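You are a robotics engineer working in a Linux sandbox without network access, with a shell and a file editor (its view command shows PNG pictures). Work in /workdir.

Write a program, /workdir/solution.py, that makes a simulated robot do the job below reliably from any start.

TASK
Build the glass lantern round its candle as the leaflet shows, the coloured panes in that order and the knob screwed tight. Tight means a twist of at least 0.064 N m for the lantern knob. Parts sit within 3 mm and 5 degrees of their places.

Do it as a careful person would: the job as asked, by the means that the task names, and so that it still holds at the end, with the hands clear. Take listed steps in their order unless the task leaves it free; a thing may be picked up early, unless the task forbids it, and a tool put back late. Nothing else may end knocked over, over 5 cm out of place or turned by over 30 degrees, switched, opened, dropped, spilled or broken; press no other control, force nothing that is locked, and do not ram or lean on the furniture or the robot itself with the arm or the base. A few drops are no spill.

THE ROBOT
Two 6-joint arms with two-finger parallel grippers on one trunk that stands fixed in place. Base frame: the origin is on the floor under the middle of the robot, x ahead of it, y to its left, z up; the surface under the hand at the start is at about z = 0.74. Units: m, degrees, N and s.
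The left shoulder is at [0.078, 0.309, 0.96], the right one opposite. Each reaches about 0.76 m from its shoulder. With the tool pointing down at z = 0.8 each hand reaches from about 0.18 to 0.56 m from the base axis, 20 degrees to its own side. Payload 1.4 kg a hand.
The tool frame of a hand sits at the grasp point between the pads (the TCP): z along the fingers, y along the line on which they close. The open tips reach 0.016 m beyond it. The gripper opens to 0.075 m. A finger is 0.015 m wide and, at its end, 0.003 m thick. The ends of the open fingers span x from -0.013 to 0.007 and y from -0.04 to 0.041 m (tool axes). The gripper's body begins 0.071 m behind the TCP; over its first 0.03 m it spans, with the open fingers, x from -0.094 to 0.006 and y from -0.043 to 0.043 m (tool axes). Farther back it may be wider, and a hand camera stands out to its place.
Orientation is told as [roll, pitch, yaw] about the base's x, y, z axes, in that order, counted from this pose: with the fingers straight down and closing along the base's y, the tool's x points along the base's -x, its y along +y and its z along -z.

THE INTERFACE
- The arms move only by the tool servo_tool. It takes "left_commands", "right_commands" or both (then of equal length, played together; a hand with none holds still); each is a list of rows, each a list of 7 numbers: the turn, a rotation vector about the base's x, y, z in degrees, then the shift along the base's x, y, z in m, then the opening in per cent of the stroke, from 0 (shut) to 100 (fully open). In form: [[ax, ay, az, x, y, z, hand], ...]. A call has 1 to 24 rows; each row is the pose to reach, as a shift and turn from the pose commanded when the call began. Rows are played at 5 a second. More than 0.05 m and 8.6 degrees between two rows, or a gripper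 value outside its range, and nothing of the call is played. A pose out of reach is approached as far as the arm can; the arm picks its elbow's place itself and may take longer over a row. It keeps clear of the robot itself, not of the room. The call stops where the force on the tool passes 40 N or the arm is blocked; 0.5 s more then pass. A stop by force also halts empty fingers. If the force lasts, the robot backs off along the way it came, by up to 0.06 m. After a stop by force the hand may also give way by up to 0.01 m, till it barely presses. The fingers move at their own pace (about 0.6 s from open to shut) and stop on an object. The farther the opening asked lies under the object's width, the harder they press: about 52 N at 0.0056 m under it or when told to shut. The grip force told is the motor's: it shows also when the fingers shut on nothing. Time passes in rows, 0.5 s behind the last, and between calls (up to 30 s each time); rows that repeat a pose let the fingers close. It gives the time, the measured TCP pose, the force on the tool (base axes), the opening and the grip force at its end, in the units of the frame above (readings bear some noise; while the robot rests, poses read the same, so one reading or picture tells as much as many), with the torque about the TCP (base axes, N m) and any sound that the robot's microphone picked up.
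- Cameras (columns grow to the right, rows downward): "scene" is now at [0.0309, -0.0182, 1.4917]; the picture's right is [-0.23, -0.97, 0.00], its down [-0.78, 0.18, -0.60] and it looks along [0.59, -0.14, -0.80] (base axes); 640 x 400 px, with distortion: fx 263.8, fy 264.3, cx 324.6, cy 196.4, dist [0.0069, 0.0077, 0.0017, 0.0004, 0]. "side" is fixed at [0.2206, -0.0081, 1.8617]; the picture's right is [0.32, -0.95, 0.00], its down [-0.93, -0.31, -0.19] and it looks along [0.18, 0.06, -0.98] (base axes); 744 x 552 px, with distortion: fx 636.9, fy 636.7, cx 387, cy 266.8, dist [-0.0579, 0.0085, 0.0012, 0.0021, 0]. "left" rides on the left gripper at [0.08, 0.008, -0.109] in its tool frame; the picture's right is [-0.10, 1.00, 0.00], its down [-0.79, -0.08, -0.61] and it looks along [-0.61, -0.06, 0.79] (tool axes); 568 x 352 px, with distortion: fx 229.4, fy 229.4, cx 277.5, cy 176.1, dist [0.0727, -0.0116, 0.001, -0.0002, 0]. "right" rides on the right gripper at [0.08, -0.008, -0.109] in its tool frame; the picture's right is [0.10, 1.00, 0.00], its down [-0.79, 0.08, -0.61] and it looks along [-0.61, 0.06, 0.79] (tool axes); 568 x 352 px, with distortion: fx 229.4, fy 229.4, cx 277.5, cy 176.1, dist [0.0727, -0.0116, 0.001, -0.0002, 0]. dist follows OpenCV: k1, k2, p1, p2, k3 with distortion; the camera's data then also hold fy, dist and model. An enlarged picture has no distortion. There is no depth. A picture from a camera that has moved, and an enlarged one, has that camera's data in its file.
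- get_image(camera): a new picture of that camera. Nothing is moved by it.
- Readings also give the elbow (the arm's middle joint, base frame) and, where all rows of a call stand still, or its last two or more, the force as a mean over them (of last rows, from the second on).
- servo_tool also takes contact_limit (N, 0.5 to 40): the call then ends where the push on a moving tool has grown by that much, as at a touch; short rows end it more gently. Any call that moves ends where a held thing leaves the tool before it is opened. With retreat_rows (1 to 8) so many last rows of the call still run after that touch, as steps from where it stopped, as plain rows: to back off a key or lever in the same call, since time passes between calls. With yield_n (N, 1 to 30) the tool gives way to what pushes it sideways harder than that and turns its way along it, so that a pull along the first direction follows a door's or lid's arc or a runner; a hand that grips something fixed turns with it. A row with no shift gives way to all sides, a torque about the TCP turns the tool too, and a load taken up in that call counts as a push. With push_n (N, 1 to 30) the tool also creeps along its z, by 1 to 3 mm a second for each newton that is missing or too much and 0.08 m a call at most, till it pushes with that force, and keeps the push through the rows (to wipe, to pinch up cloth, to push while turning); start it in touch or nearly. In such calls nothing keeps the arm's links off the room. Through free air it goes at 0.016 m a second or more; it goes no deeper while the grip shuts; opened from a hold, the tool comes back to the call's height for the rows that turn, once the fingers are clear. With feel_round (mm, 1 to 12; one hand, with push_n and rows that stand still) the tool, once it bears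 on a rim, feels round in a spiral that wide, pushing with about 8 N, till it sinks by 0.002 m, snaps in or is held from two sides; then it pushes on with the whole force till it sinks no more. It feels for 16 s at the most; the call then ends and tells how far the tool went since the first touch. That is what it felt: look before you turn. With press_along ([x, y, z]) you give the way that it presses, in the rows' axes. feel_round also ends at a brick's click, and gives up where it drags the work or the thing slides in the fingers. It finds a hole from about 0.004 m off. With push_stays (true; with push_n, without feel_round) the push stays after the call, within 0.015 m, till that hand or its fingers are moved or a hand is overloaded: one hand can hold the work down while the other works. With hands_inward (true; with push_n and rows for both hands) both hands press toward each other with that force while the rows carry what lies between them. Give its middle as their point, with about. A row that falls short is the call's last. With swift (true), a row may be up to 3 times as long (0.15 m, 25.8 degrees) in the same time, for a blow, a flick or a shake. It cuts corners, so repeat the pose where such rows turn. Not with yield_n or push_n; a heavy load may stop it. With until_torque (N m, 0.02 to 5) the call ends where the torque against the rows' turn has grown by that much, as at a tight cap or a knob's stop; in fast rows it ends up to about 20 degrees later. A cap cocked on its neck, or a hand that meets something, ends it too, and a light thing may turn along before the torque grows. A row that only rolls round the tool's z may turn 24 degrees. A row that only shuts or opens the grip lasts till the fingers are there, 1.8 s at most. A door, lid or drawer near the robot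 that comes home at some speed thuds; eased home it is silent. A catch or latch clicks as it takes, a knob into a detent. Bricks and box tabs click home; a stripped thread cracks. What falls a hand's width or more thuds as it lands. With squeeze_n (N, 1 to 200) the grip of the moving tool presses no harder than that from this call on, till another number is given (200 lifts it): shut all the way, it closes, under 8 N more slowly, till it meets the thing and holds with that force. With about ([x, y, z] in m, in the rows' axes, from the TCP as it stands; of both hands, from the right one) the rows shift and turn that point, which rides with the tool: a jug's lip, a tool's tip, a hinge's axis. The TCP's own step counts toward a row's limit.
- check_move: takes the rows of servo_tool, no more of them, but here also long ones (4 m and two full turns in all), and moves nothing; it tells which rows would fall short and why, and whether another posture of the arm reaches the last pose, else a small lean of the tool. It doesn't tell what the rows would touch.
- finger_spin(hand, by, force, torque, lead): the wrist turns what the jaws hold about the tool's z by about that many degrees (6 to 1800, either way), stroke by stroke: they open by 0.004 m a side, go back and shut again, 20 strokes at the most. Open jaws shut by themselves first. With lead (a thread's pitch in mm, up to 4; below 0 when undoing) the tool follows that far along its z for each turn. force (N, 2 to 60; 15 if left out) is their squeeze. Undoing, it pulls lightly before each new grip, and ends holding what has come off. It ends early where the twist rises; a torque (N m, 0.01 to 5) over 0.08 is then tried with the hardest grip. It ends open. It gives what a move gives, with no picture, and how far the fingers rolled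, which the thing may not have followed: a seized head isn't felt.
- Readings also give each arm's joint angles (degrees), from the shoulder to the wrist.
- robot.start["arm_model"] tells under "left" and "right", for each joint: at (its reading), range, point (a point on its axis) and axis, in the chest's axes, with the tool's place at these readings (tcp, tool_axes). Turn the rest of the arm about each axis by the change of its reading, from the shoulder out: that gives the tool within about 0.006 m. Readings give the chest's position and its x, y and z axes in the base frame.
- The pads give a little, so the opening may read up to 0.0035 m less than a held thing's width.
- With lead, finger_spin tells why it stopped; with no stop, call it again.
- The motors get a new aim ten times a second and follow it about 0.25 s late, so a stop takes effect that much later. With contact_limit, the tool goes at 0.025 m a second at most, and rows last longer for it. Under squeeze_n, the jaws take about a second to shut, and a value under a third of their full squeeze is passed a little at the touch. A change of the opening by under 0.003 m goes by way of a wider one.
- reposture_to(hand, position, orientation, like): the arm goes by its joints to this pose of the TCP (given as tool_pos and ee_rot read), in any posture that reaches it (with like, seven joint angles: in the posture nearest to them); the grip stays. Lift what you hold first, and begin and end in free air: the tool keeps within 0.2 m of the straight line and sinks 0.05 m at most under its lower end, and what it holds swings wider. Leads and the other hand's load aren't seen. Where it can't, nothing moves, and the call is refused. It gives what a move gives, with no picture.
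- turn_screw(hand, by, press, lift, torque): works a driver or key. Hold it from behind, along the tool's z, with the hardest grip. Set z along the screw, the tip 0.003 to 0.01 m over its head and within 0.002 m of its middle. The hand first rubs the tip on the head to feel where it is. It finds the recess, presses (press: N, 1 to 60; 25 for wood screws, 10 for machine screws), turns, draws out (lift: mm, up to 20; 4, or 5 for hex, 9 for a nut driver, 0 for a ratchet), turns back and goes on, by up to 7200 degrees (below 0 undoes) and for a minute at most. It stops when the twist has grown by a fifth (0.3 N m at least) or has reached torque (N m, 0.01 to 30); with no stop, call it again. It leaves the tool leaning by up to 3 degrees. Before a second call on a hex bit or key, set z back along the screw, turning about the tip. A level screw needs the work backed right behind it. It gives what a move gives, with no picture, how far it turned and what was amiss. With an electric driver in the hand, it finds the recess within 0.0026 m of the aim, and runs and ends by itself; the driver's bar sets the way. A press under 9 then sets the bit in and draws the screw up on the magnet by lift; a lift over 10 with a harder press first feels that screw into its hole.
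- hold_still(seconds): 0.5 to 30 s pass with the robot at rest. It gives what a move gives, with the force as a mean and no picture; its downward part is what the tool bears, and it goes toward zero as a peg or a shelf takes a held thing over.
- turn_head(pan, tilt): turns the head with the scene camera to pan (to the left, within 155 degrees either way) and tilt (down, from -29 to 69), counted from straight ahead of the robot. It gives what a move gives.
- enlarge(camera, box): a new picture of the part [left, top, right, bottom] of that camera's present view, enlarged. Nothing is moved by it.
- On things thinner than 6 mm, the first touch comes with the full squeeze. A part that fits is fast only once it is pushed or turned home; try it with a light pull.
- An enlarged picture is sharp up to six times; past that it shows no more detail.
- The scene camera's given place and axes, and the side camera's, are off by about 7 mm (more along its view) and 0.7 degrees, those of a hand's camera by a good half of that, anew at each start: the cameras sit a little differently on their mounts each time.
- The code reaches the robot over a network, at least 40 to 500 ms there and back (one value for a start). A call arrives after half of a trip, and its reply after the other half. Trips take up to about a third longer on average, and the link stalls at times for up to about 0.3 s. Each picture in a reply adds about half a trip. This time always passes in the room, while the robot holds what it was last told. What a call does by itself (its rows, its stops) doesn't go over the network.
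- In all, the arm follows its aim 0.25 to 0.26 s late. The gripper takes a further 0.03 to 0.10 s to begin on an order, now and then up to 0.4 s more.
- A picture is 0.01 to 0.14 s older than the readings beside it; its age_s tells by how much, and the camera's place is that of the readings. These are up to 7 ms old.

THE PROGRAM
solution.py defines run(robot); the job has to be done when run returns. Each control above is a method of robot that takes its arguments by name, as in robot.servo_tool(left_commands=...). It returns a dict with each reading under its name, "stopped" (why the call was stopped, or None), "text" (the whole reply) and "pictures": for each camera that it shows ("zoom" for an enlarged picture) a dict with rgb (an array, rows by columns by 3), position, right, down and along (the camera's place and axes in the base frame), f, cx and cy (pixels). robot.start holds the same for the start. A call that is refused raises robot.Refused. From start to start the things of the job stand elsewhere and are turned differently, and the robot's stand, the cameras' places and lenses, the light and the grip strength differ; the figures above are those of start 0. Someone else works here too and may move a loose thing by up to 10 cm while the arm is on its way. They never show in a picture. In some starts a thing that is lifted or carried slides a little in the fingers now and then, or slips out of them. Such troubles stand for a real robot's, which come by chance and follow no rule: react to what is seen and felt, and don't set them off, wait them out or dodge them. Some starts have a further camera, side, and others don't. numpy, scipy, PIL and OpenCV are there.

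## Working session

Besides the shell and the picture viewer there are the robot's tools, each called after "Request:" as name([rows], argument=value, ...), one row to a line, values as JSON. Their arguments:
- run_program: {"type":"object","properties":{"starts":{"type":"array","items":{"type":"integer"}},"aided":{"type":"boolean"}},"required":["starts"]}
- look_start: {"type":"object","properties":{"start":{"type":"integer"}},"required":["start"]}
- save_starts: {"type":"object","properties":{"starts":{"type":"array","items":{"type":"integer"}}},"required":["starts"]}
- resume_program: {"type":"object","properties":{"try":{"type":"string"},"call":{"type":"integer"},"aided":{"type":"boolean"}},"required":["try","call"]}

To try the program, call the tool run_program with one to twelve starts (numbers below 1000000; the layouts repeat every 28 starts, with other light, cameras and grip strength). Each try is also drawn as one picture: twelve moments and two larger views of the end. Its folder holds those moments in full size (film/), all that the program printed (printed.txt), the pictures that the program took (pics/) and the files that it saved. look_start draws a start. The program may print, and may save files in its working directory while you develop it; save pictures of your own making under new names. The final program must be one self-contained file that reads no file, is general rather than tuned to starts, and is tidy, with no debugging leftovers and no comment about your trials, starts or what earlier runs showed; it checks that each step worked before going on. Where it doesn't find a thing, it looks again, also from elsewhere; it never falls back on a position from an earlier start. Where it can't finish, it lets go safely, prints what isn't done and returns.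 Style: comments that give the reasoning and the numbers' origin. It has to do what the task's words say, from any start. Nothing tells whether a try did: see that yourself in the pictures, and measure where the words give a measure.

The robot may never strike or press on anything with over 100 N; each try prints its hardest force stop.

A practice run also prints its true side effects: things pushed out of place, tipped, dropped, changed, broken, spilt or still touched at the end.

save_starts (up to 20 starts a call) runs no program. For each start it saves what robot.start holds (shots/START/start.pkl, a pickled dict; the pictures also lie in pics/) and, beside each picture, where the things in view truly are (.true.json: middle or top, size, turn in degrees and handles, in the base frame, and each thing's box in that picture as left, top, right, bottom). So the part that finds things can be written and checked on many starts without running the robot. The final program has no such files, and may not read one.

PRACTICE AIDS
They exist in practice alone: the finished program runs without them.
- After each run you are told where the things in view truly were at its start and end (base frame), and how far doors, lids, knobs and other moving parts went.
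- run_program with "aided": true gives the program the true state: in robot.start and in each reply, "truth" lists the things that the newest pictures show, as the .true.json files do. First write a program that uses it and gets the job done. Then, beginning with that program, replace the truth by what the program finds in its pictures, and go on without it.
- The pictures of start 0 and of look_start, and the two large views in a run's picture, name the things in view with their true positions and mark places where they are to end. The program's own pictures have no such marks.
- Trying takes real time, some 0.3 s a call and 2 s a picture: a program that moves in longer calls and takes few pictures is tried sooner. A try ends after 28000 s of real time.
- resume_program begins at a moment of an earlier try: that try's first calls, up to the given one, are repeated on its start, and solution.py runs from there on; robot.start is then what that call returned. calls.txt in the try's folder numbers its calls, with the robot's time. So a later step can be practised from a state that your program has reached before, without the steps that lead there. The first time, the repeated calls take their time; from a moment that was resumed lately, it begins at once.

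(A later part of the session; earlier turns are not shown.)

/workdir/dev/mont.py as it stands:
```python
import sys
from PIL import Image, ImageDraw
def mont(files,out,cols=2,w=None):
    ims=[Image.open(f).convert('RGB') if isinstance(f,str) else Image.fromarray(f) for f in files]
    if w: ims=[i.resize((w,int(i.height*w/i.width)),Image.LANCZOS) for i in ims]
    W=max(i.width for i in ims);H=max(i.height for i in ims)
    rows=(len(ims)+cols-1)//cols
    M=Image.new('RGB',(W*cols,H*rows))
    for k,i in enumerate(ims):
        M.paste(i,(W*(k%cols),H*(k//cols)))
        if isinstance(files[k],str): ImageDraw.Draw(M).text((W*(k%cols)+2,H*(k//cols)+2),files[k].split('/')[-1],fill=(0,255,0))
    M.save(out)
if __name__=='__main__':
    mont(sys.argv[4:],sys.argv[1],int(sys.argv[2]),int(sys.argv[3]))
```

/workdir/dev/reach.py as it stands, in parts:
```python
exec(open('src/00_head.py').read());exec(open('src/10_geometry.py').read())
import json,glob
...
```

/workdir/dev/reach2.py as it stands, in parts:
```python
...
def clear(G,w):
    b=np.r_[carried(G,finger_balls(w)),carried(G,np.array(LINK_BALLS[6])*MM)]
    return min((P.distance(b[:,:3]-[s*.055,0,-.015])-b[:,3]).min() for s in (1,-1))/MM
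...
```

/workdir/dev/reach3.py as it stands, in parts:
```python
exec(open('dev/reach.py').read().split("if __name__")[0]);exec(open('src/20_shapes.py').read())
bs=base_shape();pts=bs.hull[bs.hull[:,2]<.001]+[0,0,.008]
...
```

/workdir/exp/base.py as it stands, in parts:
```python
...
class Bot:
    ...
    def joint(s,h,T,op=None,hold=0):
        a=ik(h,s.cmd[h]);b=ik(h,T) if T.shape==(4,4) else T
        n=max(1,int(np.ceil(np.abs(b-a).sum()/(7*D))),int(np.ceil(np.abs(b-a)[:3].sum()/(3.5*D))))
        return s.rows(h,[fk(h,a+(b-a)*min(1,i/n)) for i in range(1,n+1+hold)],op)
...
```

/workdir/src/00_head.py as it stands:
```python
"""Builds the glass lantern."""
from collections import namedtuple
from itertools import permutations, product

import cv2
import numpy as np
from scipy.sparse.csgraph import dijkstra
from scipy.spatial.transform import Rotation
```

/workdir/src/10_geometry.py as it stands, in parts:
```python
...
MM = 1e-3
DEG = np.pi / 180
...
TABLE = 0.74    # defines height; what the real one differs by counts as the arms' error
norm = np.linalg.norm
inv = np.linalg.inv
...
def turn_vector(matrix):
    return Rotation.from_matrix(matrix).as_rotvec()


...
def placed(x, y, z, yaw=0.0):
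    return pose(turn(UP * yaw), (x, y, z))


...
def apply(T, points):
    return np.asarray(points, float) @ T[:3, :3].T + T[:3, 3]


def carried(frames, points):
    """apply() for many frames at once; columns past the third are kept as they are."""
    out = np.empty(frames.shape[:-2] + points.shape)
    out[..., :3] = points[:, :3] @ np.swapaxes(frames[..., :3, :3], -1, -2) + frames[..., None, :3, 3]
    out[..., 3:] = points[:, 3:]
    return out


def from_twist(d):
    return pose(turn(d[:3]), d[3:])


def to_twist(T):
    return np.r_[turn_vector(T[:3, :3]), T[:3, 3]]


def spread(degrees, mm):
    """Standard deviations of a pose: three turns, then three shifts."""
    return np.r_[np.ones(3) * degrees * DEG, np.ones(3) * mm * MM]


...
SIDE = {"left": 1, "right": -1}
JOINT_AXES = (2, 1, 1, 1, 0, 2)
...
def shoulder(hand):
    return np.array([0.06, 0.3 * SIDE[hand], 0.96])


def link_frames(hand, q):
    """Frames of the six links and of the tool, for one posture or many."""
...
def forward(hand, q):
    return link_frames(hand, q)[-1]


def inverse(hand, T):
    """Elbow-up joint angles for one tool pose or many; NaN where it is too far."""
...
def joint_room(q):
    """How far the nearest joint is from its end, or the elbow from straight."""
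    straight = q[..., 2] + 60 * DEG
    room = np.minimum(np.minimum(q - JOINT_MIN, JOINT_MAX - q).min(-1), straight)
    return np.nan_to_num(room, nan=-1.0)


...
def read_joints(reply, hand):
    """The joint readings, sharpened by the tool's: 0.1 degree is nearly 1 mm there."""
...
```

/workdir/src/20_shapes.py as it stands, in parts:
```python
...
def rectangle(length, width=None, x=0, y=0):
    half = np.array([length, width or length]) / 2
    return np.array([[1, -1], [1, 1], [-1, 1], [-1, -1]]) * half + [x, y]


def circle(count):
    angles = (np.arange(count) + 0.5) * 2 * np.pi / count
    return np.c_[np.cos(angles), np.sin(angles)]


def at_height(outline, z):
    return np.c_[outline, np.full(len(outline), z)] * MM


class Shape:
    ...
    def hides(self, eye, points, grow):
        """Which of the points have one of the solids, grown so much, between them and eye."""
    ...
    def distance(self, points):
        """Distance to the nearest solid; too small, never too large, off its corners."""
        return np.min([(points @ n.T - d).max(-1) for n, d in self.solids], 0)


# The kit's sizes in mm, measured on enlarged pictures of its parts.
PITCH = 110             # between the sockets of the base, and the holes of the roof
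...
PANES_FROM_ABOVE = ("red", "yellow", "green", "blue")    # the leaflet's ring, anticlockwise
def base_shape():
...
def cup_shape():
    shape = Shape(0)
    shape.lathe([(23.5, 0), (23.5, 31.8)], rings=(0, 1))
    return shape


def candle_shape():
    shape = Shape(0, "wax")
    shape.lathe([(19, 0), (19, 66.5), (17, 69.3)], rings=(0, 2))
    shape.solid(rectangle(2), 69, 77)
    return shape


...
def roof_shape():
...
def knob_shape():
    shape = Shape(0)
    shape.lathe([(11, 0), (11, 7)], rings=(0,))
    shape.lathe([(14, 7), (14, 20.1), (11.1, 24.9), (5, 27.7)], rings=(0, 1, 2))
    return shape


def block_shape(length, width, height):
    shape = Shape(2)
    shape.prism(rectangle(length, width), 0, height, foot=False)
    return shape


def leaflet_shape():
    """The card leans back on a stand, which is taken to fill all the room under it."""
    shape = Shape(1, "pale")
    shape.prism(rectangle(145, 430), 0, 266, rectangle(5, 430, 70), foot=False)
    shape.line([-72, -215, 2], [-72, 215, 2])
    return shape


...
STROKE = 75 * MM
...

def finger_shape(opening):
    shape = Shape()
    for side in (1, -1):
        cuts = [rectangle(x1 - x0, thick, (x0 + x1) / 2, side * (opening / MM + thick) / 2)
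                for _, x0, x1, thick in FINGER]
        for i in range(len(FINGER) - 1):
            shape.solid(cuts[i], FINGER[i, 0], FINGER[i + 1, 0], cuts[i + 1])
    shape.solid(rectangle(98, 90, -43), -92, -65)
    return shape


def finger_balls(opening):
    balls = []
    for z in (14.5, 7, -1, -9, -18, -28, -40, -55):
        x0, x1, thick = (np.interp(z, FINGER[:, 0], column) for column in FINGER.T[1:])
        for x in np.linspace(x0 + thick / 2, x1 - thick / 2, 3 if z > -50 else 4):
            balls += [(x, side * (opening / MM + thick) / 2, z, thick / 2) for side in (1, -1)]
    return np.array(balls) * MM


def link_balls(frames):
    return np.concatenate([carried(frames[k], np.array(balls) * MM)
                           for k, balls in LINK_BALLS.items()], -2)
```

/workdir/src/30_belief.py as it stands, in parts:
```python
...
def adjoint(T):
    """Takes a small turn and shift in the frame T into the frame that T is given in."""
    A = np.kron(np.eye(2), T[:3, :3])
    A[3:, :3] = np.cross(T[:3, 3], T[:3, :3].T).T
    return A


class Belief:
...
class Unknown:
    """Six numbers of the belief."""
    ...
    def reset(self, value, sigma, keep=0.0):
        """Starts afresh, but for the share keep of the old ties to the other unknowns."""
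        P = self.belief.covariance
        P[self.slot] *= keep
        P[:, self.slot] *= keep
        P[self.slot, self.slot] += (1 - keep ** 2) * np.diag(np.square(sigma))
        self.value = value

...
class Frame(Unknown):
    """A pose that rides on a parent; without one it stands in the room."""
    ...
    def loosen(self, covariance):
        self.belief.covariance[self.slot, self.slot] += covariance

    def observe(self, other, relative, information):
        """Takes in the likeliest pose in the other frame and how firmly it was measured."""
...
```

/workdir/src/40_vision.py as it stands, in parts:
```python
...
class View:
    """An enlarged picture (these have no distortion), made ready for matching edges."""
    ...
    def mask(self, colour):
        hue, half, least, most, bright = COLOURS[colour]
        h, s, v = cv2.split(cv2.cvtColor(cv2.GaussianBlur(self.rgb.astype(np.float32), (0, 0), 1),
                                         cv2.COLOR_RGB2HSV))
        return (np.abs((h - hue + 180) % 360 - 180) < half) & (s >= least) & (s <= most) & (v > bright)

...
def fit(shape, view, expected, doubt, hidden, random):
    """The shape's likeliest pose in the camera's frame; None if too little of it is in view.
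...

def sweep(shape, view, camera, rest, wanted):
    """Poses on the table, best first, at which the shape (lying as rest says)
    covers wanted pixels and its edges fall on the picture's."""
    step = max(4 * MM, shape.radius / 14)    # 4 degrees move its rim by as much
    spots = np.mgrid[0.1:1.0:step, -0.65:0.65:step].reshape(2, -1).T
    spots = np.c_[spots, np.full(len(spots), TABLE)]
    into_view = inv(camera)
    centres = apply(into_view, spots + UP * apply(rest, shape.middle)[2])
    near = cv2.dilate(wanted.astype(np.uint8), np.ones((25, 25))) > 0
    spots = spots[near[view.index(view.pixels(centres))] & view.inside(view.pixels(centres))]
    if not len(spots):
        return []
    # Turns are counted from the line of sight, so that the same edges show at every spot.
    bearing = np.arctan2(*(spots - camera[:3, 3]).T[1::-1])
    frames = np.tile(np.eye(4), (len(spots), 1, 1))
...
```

View /workdir/view/a.png

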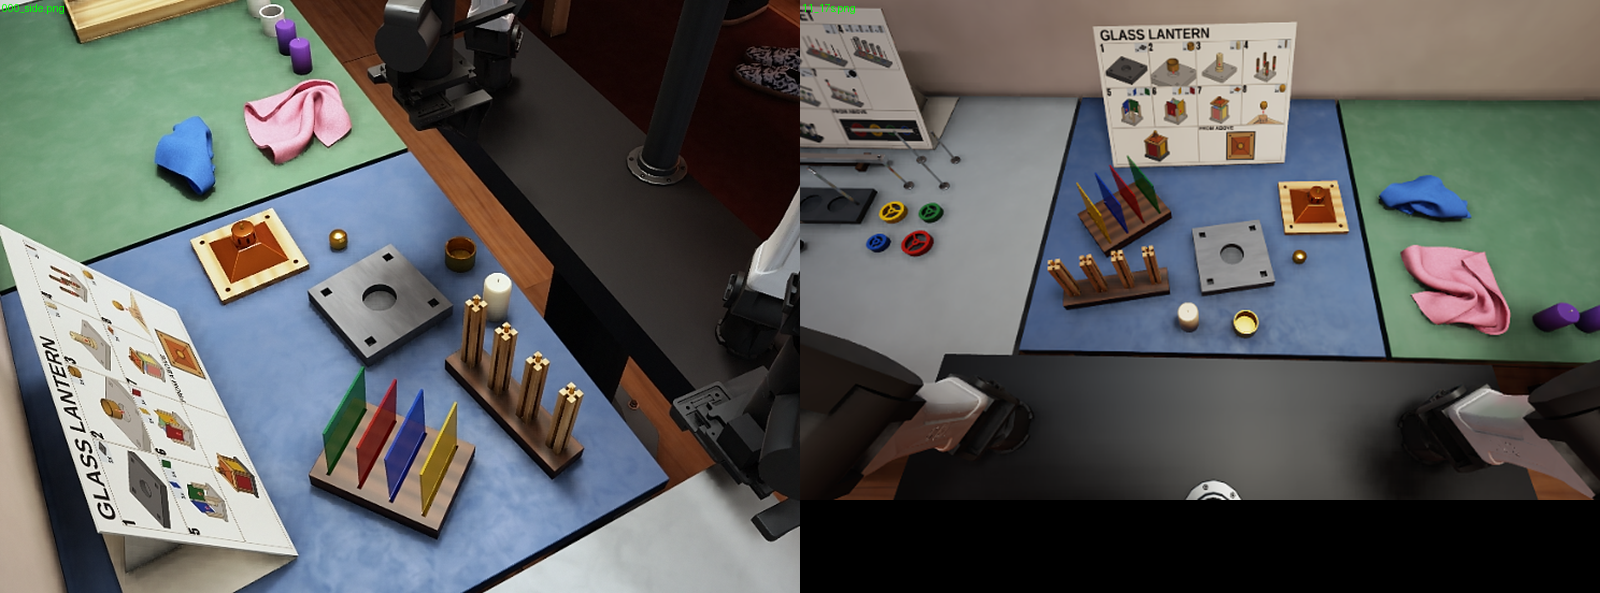

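```bash
cd /workdir && cat > src/50_arm.py <<'E'


# ---------------------------------------------------------------- an arm

class Trouble(Exception):
    """A step did not go as meant."""


# Properties of this kind of arm, from comparing commands, readings and pictures.
FRICTION = np.array([0.2, 0.85, 0.5, 0.35, 0.35, 0.38]) * DEG    # a moving motor trails so far
PLAY = 0.165 * DEG                                  # the first joint's gear play, each way
SAG = np.array([0, 0.75, 1.2, 1.8, 3.5, 0]) * DEG   # per metre of the hand's lever
WANDER = np.array([0.07, 0.04, 0.04, 0.06, 0.06, 0.06]) * DEG    # what all that leaves unexplained


def eased(length):
    """Shares of a way of so many full rows, starting softly and dying away:
    soft joints ring after a sudden stop and then stick anywhere."""
    for count in range(3, 999):
        rows = np.arange(count)
        steps = np.minimum(1, np.minimum(0.4 * 2.0 ** rows, 0.03 * 2.4 ** rows[::-1]))
        if steps.sum() >= length:
            return np.cumsum(steps) / steps.sum()


def resampled(path, marks, wanted):
    return np.stack([np.interp(wanted, marks, column) for column in np.transpose(path)], -1)


class Arm:
    """Postures and poses here are the true ones as far as they are known;
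    only motors and aim are in the robot's own terms."""

    def __init__(self, robot, belief, hand):
        self.robot, self.hand = robot, hand
        self.motors = read_joints(robot.start, hand)
        self.aim = forward(hand, self.motors)    # the pose last commanded
        self.wish = self.motors                  # the same before friction is allowed for
        self.trim = np.zeros(6)                  # learnt at one spot, while aiming there
        self.slack = 0.0
        self.opening = self.width = STROKE
        self.load = None
        self.root = Frame(belief, None, pose(p=shoulder(hand)), spread((0.4, 0.8, 0.1), (11, 6, 6)))
        self.zero = Unknown(belief, np.zeros(6), np.array([0.6, 0.6, 0.6, 3, 3, 3]) * DEG)
        self.sag = Unknown(belief, SAG, 0.7 * SAG)
        self.wander = Unknown(belief, np.zeros(6), WANDER)
        self.mount = inv(self.aim) @ camera_pose(robot.start["pictures"][hand])
        self.camera = Frame(belief, self, self.mount, spread(0.35, 3))

    def error(self, q):
        frames = link_frames(self.hand, q)
        centre = frames[5] @ [0, 0, -0.07, 1]    # about where the hand's weight acts
        levers = [-np.cross(F[..., :3, k], centre[..., :3] - F[..., :3, 3])[..., 2]
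                  for F, k in zip(frames, JOINT_AXES)]
        return self.zero.value + self.wander.value + self.sag.value * np.stack(levers, -1), levers

    @property
    def joints(self):
        return self.motors + self.error(self.motors + self.zero.value)[0] + self.slack * np.eye(6)[0]

    @property
    def stand(self):
        return self.root.value @ pose(p=-shoulder(self.hand))

    @property
    def pose(self):
        return self.frames(self.joints)[-1]

    def frames(self, q):
        return [self.stand @ F for F in link_frames(self.hand, q)]

    def posture(self, T):
        return inverse(self.hand, inv(self.stand) @ T)

    def room(self, q):
        return joint_room(q - self.zero.value)

    def screws(self):
        """How the tool moves in the room with each joint."""
        return np.array([adjoint(F)[:, k] for F, k in zip(self.frames(self.joints), JOINT_AXES)]).T

    def sensitivity(self):
        J, screws = self.root.sensitivity(), self.screws()
        J[:, self.zero.slot] = J[:, self.wander.slot] = screws
        J[:, self.sag.slot] = screws * self.error(self.joints)[1]
        return J

    def note(self, motors):
        """Takes in a new reading. The first link stays behind until its play is used up."""
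        moved = motors - self.motors
        self.slack = np.clip(self.slack - moved[0], -PLAY, PLAY)
        self.motors = motors
        keep = np.exp(-norm(moved) / (25 * DEG) - min(abs(moved[0]) / DEG, 0.5))
        self.wander.reset(self.wander.value * keep, WANDER, keep)

    def play(self, poses, **options):
        for first in range(0, len(poses), 24):
            some = poses[first:first + 24]
            rows = [np.r_[turn_vector(T[:3, :3] @ self.aim[:3, :3].T) / DEG,
                          T[:3, 3] - self.aim[:3, 3], 100 * self.opening / STROKE].tolist()
                    for T in some]
            self.reply = self.robot.servo_tool(**{self.hand + "_commands": rows}, **options)
            self.aim, self.width = some[-1], self.reply[self.hand + "_width"]
            self.note(read_joints(self.reply, self.hand))
            if self.reply["stopped"]:
                self.aim, self.wish = forward(self.hand, self.motors), self.motors
                raise Trouble(f"the {self.hand} arm stopped: {self.reply['stopped']}")

    def follow(self, path, pace=30 * MM):
        """Moves through the postures; pace is the most that the tool goes in one row."""
        path = np.array(path)
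        if (self.room(path) < -2 * DEG).any():
            raise Trouble(f"out of the {self.hand} arm's reach")
        path = np.r_[[self.wish], path - self.error(path)[0] + self.trim]
        path = resampled(path, np.arange(len(path)), np.arange(16 * len(path) - 15) / 16)
        T = forward(self.hand, path)
        # A row of 30 mm is paired with one of 7 degrees, which is inside the robot's limits.
        turns = norm(np.diff(T[:, :3, :3], axis=0), axis=(1, 2)) / np.sqrt(2) * 30 * MM / (7 * DEG)
        marks = np.r_[0, np.cumsum(np.maximum(norm(np.diff(T[:, :3, 3], axis=0), axis=1), turns))]
        shares = eased(marks[-1] / pace)
        rows = resampled(path, marks, shares * marks[-1])
        # A joint that is to move is led by what friction holds it back. One that isn't
        # gets no lead, so that friction keeps it exactly where it is.
        rates = np.diff(np.r_[[self.wish], rows], axis=0) / np.diff(np.r_[0, shares])[:, None]
        lead = np.clip(rates / (0.04 * DEG), -1, 1) * (FRICTION + PLAY * np.eye(6)[0])
        self.wish = rows[-1]
        self.play(forward(self.hand, rows + lead))

    def line(self, start, end):
        """Postures that take the tool straight from one pose to another."""
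        twist = to_twist(inv(start) @ end)
        count = int(max(norm(twist[3:]) / (6 * MM), norm(twist[:3]) / (3 * DEG))) + 2
        return self.posture(np.array([start @ from_twist(twist * s) for s in np.linspace(0, 1, count)]))

    def grip(self, opening, **options):
        self.opening = min(opening, STROKE)
        self.play([self.aim], **options)
E
cat >> src/10_geometry.py <<'E'


def camera_pose(picture):
    U, _, V = np.linalg.svd(np.c_[picture["right"], picture["down"], picture["along"]])
    return pose(U @ V, picture["position"])
E
cat > src/60_scene.py <<'E'


# ---------------------------------------------------------------- the scene

class Thing(Frame):
    def __init__(self, belief, name, shape):
        super().__init__(belief, None, np.eye(4), np.zeros(6))
        self.name, self.shape = name, shape
        self.known = False

    @property
    def hull(self):
        return apply(self.pose, self.shape.hull)

    def unsettle(self, degrees, mm):
        """Allows that it has turned and slid on its level so much."""
        self.loosen(np.diag(spread((0, 0, degrees), (mm, mm, 0)) ** 2))


def shortest_way(start, goal, scale, clearance, margin, random):
    """A few straight legs from start to goal, or None. scale turns the coordinates into
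    metres. The way keeps margin clear, except where it leaves and nears its two ends."""
    ends = np.array([start, goal])
    at_ends = clearance(ends) - 2 * MM

    def spare(points):
        away = norm((points[:, None] - ends) * scale, axis=2)
        return clearance(points) - np.minimum(margin, (at_ends + 0.08 * away).min(1))

    def free(a, b):
        return spare(np.linspace(a, b, int(norm((b - a) * scale) / (10 * MM)) + 2)).min() >= 0

    if free(start, goal):
        return ends
    count = 500
    nodes = start + random.uniform(-0.1, 1.1, (count, 1)).clip(0, 1) * (goal - start)
    nodes += random.normal(size=nodes.shape) * random.uniform(0.005, 0.12, (count, 1)) / scale
    nodes = np.r_[ends, nodes[spare(nodes) > 3 * MM][:120]]
    lengths = norm((nodes[:, None] - nodes) * scale, axis=2) + 0.03    # a corner costs 3 cm
    checked = set()
    for _ in range(700):
        before = dijkstra(lengths, indices=1, return_predecessors=True)[1]
        if before[0] < 0:
            break
        way = [0]
        while way[-1] != 1:
            way.append(before[way[-1]])
        for leg in zip(way, way[1:]):
            if leg not in checked and not free(*nodes[list(leg)]):
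                lengths[leg] = lengths[leg[::-1]] = np.inf
                break
            checked.add(leg)
        else:
            return nodes[way]
    return None


class Scene:
    """The robot and the things round it: seeing them, and moving clear of them."""

    SEEN = 0.5    # a fit of the right thing has 0.6 to 0.95 of its samples on edges
    JOINT_SCALE = np.array([0.5, 0.4, 0.35, 0.25, 0.2, 0.12])    # metres moved per radian

    def __init__(self, robot):
        self.robot, self.belief, self.things = robot, Belief(), []
        self.random = np.random.default_rng(0)
        self.lenses = robot.start["pictures"]
        self.arms = {hand: Arm(robot, self.belief, hand) for hand in SIDE}
        self.cameras = {hand: arm.camera for hand, arm in self.arms.items()}
        self.cameras["scene"] = Frame(self.belief, None, camera_pose(self.lenses["scene"]),
                                      spread(0.7, (7, 7, 10)))
        self.deck = block_shape(320, 900, 160)    # the shelf that the arms stand on

    def add(self, name, shape):
        self.things.append(Thing(self.belief, name, shape))
        return self.things[-1]

    def other(self, arm):
        return self.arms["left" if arm.hand == "right" else "right"]

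    # ------------------------------------------------------------ seeing

    def blinds(self, but=None, without=None):
        """A function that tells which points in the room are hidden from an eye."""
        solids = [(thing.shape, inv(thing.pose), 0.7 * MM) for thing in self.things
                  if thing.known and thing is not but and thing.shape.colour not in PANES_FROM_ABOVE]
        arms = [arm for arm in self.arms.values() if arm is not without]
        solids += [(finger_shape(arm.width), inv(arm.pose), 1.5 * MM) for arm in arms]
        balls = np.concatenate([link_balls(arm.frames(arm.joints)) for arm in arms])

        def hidden(eye, points):
            rays, centres = points - eye, balls[:, :3] - eye
            nearest = (rays @ centres.T / (rays ** 2).sum(1)[:, None]).clip(0, 1)
            through = norm(nearest[..., None] * rays[:, None] - centres, axis=2) < balls[:, 3]
            result = (through & (norm(centres, axis=1) > 30 * MM)).any(1)    # not its own housing
            for shape, into, grow in solids:
                result |= shape.hides(apply(into, eye), apply(into, points), grow)
            return result

        return hidden

    def picture(self, camera, focus, border=5 * MM):
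        """An enlarged picture of the points in focus; None if they are out of view."""
        lens, points = self.lenses[camera], apply(inv(self.cameras[camera].pose), focus)
        points = points[points[:, 2] > 0.5 * norm(points, axis=1)]
        if not len(points):
            return None
        size = np.array(lens["rgb"].shape[1::-1])
        flat = points[:, :2] / points[:, 2:]
        bulge = 1 + lens.get("dist", [0])[0] * (flat ** 2).sum(1, keepdims=True)
        pixels = flat * bulge * lens["f"] + [lens["cx"], lens["cy"]]
        scale = lens["f"] / points[:, 2].mean()
        low, high = np.clip([pixels.min(0) - border * scale, pixels.max(0) + border * scale], 0, size)
        if (high - low).min() < 4:
            return None
        # At most six times, and at most 4 pixels a millimetre: beyond, edges look rounded.
        half = size / 2 * np.clip(max(*(high - low + 4) / size, scale * MM / 4), 1 / 6, 1)
        middle = np.clip((low + high) / 2, half, size - half)
        box = np.rint(np.r_[middle - half, middle + half]).astype(int).tolist()
        picture = self.robot.enlarge(camera=camera, box=box)["pictures"]["zoom"]
        if camera in self.arms:    # the arm creeps a little after its reply; this is newer
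            arm = self.arms[camera]
            arm.note(inverse(camera, camera_pose(picture) @ inv(arm.mount)))
        return View(picture)

    def try_fit(self, camera, view, thing):
        frame, hidden = self.cameras[camera], self.blinds(thing)
        T = frame.pose
        return fit(thing.shape, view, inv(T) @ thing.pose, thing.doubt(frame),
                   lambda points: hidden(T[:3, 3], apply(T, points)), self.random)

    def look(self, camera, things, focus=None):
        """Measures the things in one picture. Returns for each True, False
        (it isn't where it should be) or None (that place doesn't show)."""
        frame = self.cameras[camera]
        doubt = np.sqrt(np.trace(things[0].doubt(frame)[3:, 3:]))
        focus = np.concatenate([thing.hull for thing in things]) if focus is None else focus
        view = self.picture(camera, focus, 5 * MM + 1.5 * doubt)
        verdicts = []
        for thing in things:
            result = view and self.try_fit(camera, view, thing)
            verdicts.append(result and bool(result.quality > self.SEEN))
            if verdicts[-1]:
                thing.observe(frame, result.pose, result.information)
        return verdicts

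    def overview(self):
        """A picture of the whole blue table from the head, and the table's outline."""
        whole = self.picture("scene", at_height(rectangle(800, 1300, 550), TABLE / MM))
        blue = cv2.morphologyEx(whole.mask("table").astype(np.uint8), cv2.MORPH_OPEN, np.ones((3, 3)))
        contours = cv2.findContours(blue, cv2.RETR_EXTERNAL, cv2.CHAIN_APPROX_SIMPLE)[0]
        if not contours:
            raise Trouble("no table in sight")
        pixels = cv2.convexHull(max(contours, key=cv2.contourArea))[:, 0]
        head = self.cameras["scene"].pose
        rays = np.c_[(pixels - whole.centre) / whole.f, np.ones(len(pixels))] @ head[:3, :3].T
        outline = head[:3, 3] + rays * (TABLE - head[2, 3]) / rays[:, 2:]
        self.table = cv2.boxPoints(cv2.minAreaRect(outline[:, :2].astype(np.float32)))
        return self.picture("scene", np.c_[self.table, np.full(4, TABLE)], 20 * MM)

    def on_table(self, points):
        """How far inside the table's rim the points are."""
        sides = np.roll(self.table, -1, 0) - self.table
        inward = sides[:, ::-1] * [-1, 1] / norm(sides, axis=1)[:, None]
        return ((points[..., None, :2] - self.table) * inward).sum(-1).min(-1)

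    def find(self, thing, view, camera="scene", rests=(np.eye(4),)):
        """Searches the whole table in the view for a thing whose place is unknown."""
        thing.known, thing.parent = False, None
        T = self.cameras[camera].pose
        wanted = view.mask(thing.shape.colour).astype(np.uint8)
        for known in self.things:
            if known.known:
                outline = view.pixels(apply(inv(T), known.hull)).astype(np.int32)
                cv2.fillConvexPoly(wanted, cv2.convexHull(outline), 0)
        for rest in rests:
            for candidate in sweep(thing.shape, view, T, rest, wanted, self.on_table):
                thing.reset(candidate, spread(0.05, 0.1))
                thing.unsettle(3 if thing.shape.symmetry else 0, max(3, thing.shape.radius / 14 / MM))
                if self.look(camera, [thing])[0]:
                    thing.known = True
                    return True
        return False

    # ------------------------------------------------------------ moving

    def clearance(self, arm, postures, opening, ignore=(), load=None):
        """For each posture, the least gap between the arm, or the points of a load
        (in the tool's frame), and anything else."""
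        frames = arm.frames(postures)
        body = link_balls(frames) + [0, 0, 0, 5 * MM]
        balls = [body, carried(frames[-1], finger_balls(opening))]
        if load is not None:
            balls.append(carried(frames[-1], np.c_[load, np.zeros(len(load))]))
        balls = np.concatenate(balls, 1)
        gaps = balls[..., 2] - TABLE
        solids = [(self.deck, placed(0, 0, TABLE))] + [
            (thing.shape, thing.pose) for thing in self.things
            if thing.known and thing not in ignore and thing is not arm.load]
        for shape, T in solids:
            points = apply(inv(T), balls[..., :3])
            near = norm(points - shape.middle, axis=-1) < shape.radius + balls[..., 3] + 0.06
            gaps[near] = np.minimum(gaps[near], shape.distance(points[near]))
        other = self.other(arm)
        frames = other.frames(other.joints)
        theirs = np.r_[link_balls(frames), carried(frames[-1], finger_balls(other.width)[::3])]
        apart = norm(balls[:, ::2, None, :3] - theirs[:, :3], axis=-1) - theirs[:, 3]
        # 25 mm more between the arms, or the robot's own guard would stop the move.
        gaps[:, ::2] = np.minimum(gaps[:, ::2], apart.min(-1) - 25 * MM)
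        return np.where(arm.room(postures) > 0, (gaps - balls[..., 3]).min(1), -1)

    def travel(self, arm, posture):
        load = arm.load and apply(arm.load.value, arm.load.shape.hull)
        opening = max(arm.width, arm.opening)
        for margin in (20 * MM, 12 * MM, 6 * MM):
            way = shortest_way(arm.joints, posture, self.JOINT_SCALE,
                               lambda q: self.clearance(arm, q, opening, load=load), margin, self.random)
            if way is not None:
                arm.trim = np.zeros(6)
                return arm.follow(way[1:])
        raise Trouble(f"no clear way for the {arm.hand} arm")

    def park(self, arm):
        """Folds the arm out to its own side, where it hides nothing from the head."""
        posture = np.array([60 * SIDE[arm.hand], -15, 10, -25, 0, 0]) * DEG
        if norm(arm.joints - posture) > 10 * DEG:
            self.travel(arm, posture)

    def viewpoints(self, arm, focus, margin):
        """Clear postures in which the hand's camera has the point before it, past
        the fingertips, and where the camera then is."""
        postures = self.random.uniform([-45, -30, -45, -110, -50, -70], [45, 60, 60, -10, 50, 70],
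                                       (20000, 6)) * DEG
        postures[:, 0] += np.arctan2(*(focus - shoulder(arm.hand))[1::-1])
        cameras = arm.frames(postures)[-1] @ arm.camera.value
        x, y, z = np.einsum("nij,ni->jn", cameras[:, :3, :3], focus - cameras[:, :3, 3])
        fitting = np.flatnonzero((np.abs(z - 0.27) < 0.1) & (np.abs(x) < 0.4 * z)
                                 & (np.abs(y + 0.42 * z) < 0.12 * z))[:200]
        fitting = fitting[self.clearance(arm, postures[fitting], STROKE) > margin]
        return postures[fitting], cameras[fitting, :3, 3]

    def calibrate(self, arm, thing):
        """Looks at one thing from postures as unlike as can be, which tells the joints' errors apart."""
        used = []
        for margin in (60 * MM, 35 * MM, 35 * MM):
            postures, _ = self.viewpoints(arm, thing.hull.mean(0), margin)
            if len(postures):
                unlike = norm(postures[:, None] - used, axis=2).min(1) if used else -norm(postures[:, 4:], axis=1)
                used.append(postures[unlike.argmax()])
                self.travel(arm, used[-1])
                self.look(arm.hand, [thing])
E
python3 - <<'E'
s=open('src/40_vision.py').read()
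s=s.replace('rest, wanted):','rest, wanted, on_table):').replace('''    spots = np.c_[spots, np.full(len(spots), TABLE)]
''','''    spots = np.c_[spots, np.full(len(spots), TABLE)][on_table(spots) > -60 * MM]
''')
open('src/40_vision.py','w').write(s)
s=open('src/20_shapes.py').read()
s=s.replace('def finger_shape','@lru_cache\ndef finger_shape').replace('def finger_balls','@lru_cache\ndef finger_balls')
open('src/20_shapes.py','w').write(s)
s=open('src/00_head.py').read()
s=s.replace('from itertools','from functools import lru_cache\nfrom itertools')
open('src/00_head.py','w').write(s)
E
cat > dev/load.py <<'E'
import glob as _g, sys, pickle, json, time
sys.path.insert(0,'/workdir/dev')
for _f in sorted(_g.glob('/workdir/src/*.py')): exec(compile(open(_f).read(),_f,'exec'))
from mont import mont
import glob
np.set_printoptions(precision=2,suppress=True,linewidth=200)
def draw(view,fits,k=1):
    im=cv2.resize(view.rgb,None,fx=k,fy=k,interpolation=cv2.INTER_CUBIC)
    for f in fits:
        if f is None: continue
        for p,g in zip(f.pixels,f.good): cv2.circle(im,tuple(np.rint(((p+.5)*k-.5)*16).astype(int)),12,(0,255,0) if g else (255,0,255),-1,cv2.LINE_AA,4)
    return im
E
cat > dev/t_find.py <<'E'
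exec(open('/workdir/dev/load.py').read())
class Fake:
    def __init__(s,L):
        s.Z=[e['pictures']['zoom'] for e in L if e['kind']=='zoom'];e=[e for e in L if e['kind']=='img'][0]
        s.start=dict(pickle.load(open('shots/0/start.pkl','rb')));s.start['pictures']['scene']=e['pictures']['scene']
    def enlarge(s,camera,box):
        p=s.start['pictures']['scene'];k=640/(box[2]-box[0]);best=p
        for z in s.Z:
            c=(np.reshape(box,(2,2))-[p['cx'],p['cy']])*z['f']/p['f']+[z['cx'],z['cy']]
            m=(c[1]-c[0])*.2
            if (c[0]+m>0).all() and (c[1]-m<[640,397]).all(): best=z
        f=p['f']*k;cx,cy=(p['cx']-box[0])*k,(p['cy']-box[1])*k;a=f/best['f']
        return {'pictures':{'zoom':{**p,'f':f,'cx':cx,'cy':cy,'rgb':cv2.warpAffine(best['rgb'],np.array([[a,0,cx-a*best['cx']],[0,a,cy-a*best['cy']]]),(640,400),flags=cv2.INTER_CUBIC)}}}
ims=[]
for f in sorted(glob.glob('runs/011*/log.pkl')):
    L=pickle.load(open(f,'rb'));S=Scene(Fake(L));t=time.time();v=S.overview();out=[];Q=[]
    tf=S.try_fit
    def logged(*a): r=tf(*a);Q.append(r and round(float(r.quality),2));return r
    S.try_fit=logged
    for n,sh in (('leaflet',leaflet_shape()),('roof',roof_shape()),('base',base_shape()),('pane holder',block_shape(170,120,28)),('post holder',block_shape(210,52,24)),('candle',candle_shape()),('cup',cup_shape()),('knob',knob_shape())):
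        th=S.add(n,sh);Q.clear();ok=S.find(th,v);out.append((n[:6],*Q))
    print(f,'%.1f'%(time.time()-t),out);im=v.rgb.copy()
    for th in S.things:
        for p in v.pixels(apply(inv(S.cameras['scene'].pose),th.hull)): cv2.circle(im,tuple(p.round().astype(int)),1,(0,255,0) if th.known else (255,0,255),-1)
    ims.append(im)
mont(ims,'view/a.png',3,560)
E
python3 dev/t_find.py
```

```text
runs/011_start28/log.pkl 2.6 [('leafle', 0.3, 0.23, 0.29), ('roof', 0.88), ('base', 0.96), ('pane h', 0.82), ('post h', 0.41, 0.63), ('candle', 0.78), ('cup', 0.74), ('knob', 0.69)]
runs/011_start29/log.pkl 2.5 [('leafle', 0.46, 0.38, 0.35), ('roof', 0.92), ('base', 0.99), ('pane h', 0.93), ('post h', 0.79), ('candle', 0.88), ('cup', 0.66), ('knob', 0.62)]
runs/011_start30/log.pkl 1.9 [('leafle', 0.17, 0.55), ('roof', 0.8), ('base', 0.97), ('pane h', 0.98), ('post h', 0.7), ('candle', 0.74), ('cup', 0.71), ('knob', 0.55)]
runs/011_start31/log.pkl 2.5 [('leafle', 0.36, 0.45, 0.2), ('roof', 0.83), ('base', 0.98), ('pane h', 0.96), ('post h', 0.78), ('candle', 0.79), ('cup', 0.67), ('knob', 0.54)]
runs/011_start32/log.pkl 2.9 [('leafle', 0.43, 0.45, 0.31), ('roof', 0.86), ('base', 0.96), ('pane h', 0.97), ('post h', 0.78), ('candle', 0.86), ('cup', 0.71), ('knob', 0.61)]
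runs/011_start33/log.pkl 4.5 [('leafle', 0.5, 0.25, 0.31), ('roof', 0.72), ('base', 0.99), ('pane h', 0.57), ('post h', 0.76), ('candle', 0.8), ('cup', 0.67), ('knob', 0.56)]
runs/011_start34/log.pkl 3.9 [('leafle', 0.36, 0.48, 0.11), ('roof', 0.89), ('base', 1.0), ('pane h', 0.94), ('post h', 0.87), ('candle', 0.89), ('cup', 0.76), ('knob', 0.6)]
runs/011_start36/log.pkl 2.4 [('leafle', 0.25, 0.24, 0.7), ('roof', 0.66), ('base', 0.17, 0.17, 0.11), ('pane h', 0.93), ('post h', 0.83), ('candle', 0.86), ('cup', 0.73), ('knob', 0.69)]
runs/011_start37/log.pkl 1.4 [('leafle', 0.59), ('roof', 0.78), ('base', 0.72), ('pane h', 0.64), ('post h', 0.55), ('candle', 0.58), ('cup', 0.63), ('knob', 0.56)]
runs/011_start38/log.pkl 2.5 [('leafle', 0.27, 0.38, 0.32), ('roof', 0.89), ('base', 0.99), ('pane h', 0.84), ('post h', 0.78), ('candle', 0.79), ('cup', 0.77), ('knob', 0.59)]
runs/011_start39/log.pkl 2.5 [('leafle', 0.21, 0.28, 0.31), ('roof', 0.8), ('base', 0.99), ('pane h', 0.94), ('post h', 0.84), ('candle', 0.82), ('cup', 0.83), ('knob', 0.71)]
runs/011_start41/log.pkl 1.9 [('leafle', 0.22, 0.32, 0.31), ('roof', 0.88), ('base', 0.93), ('pane h', 0.95), ('post h', 0.79), ('candle', 0.85), ('cup', 0.61), ('knob', 0.64)]
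```

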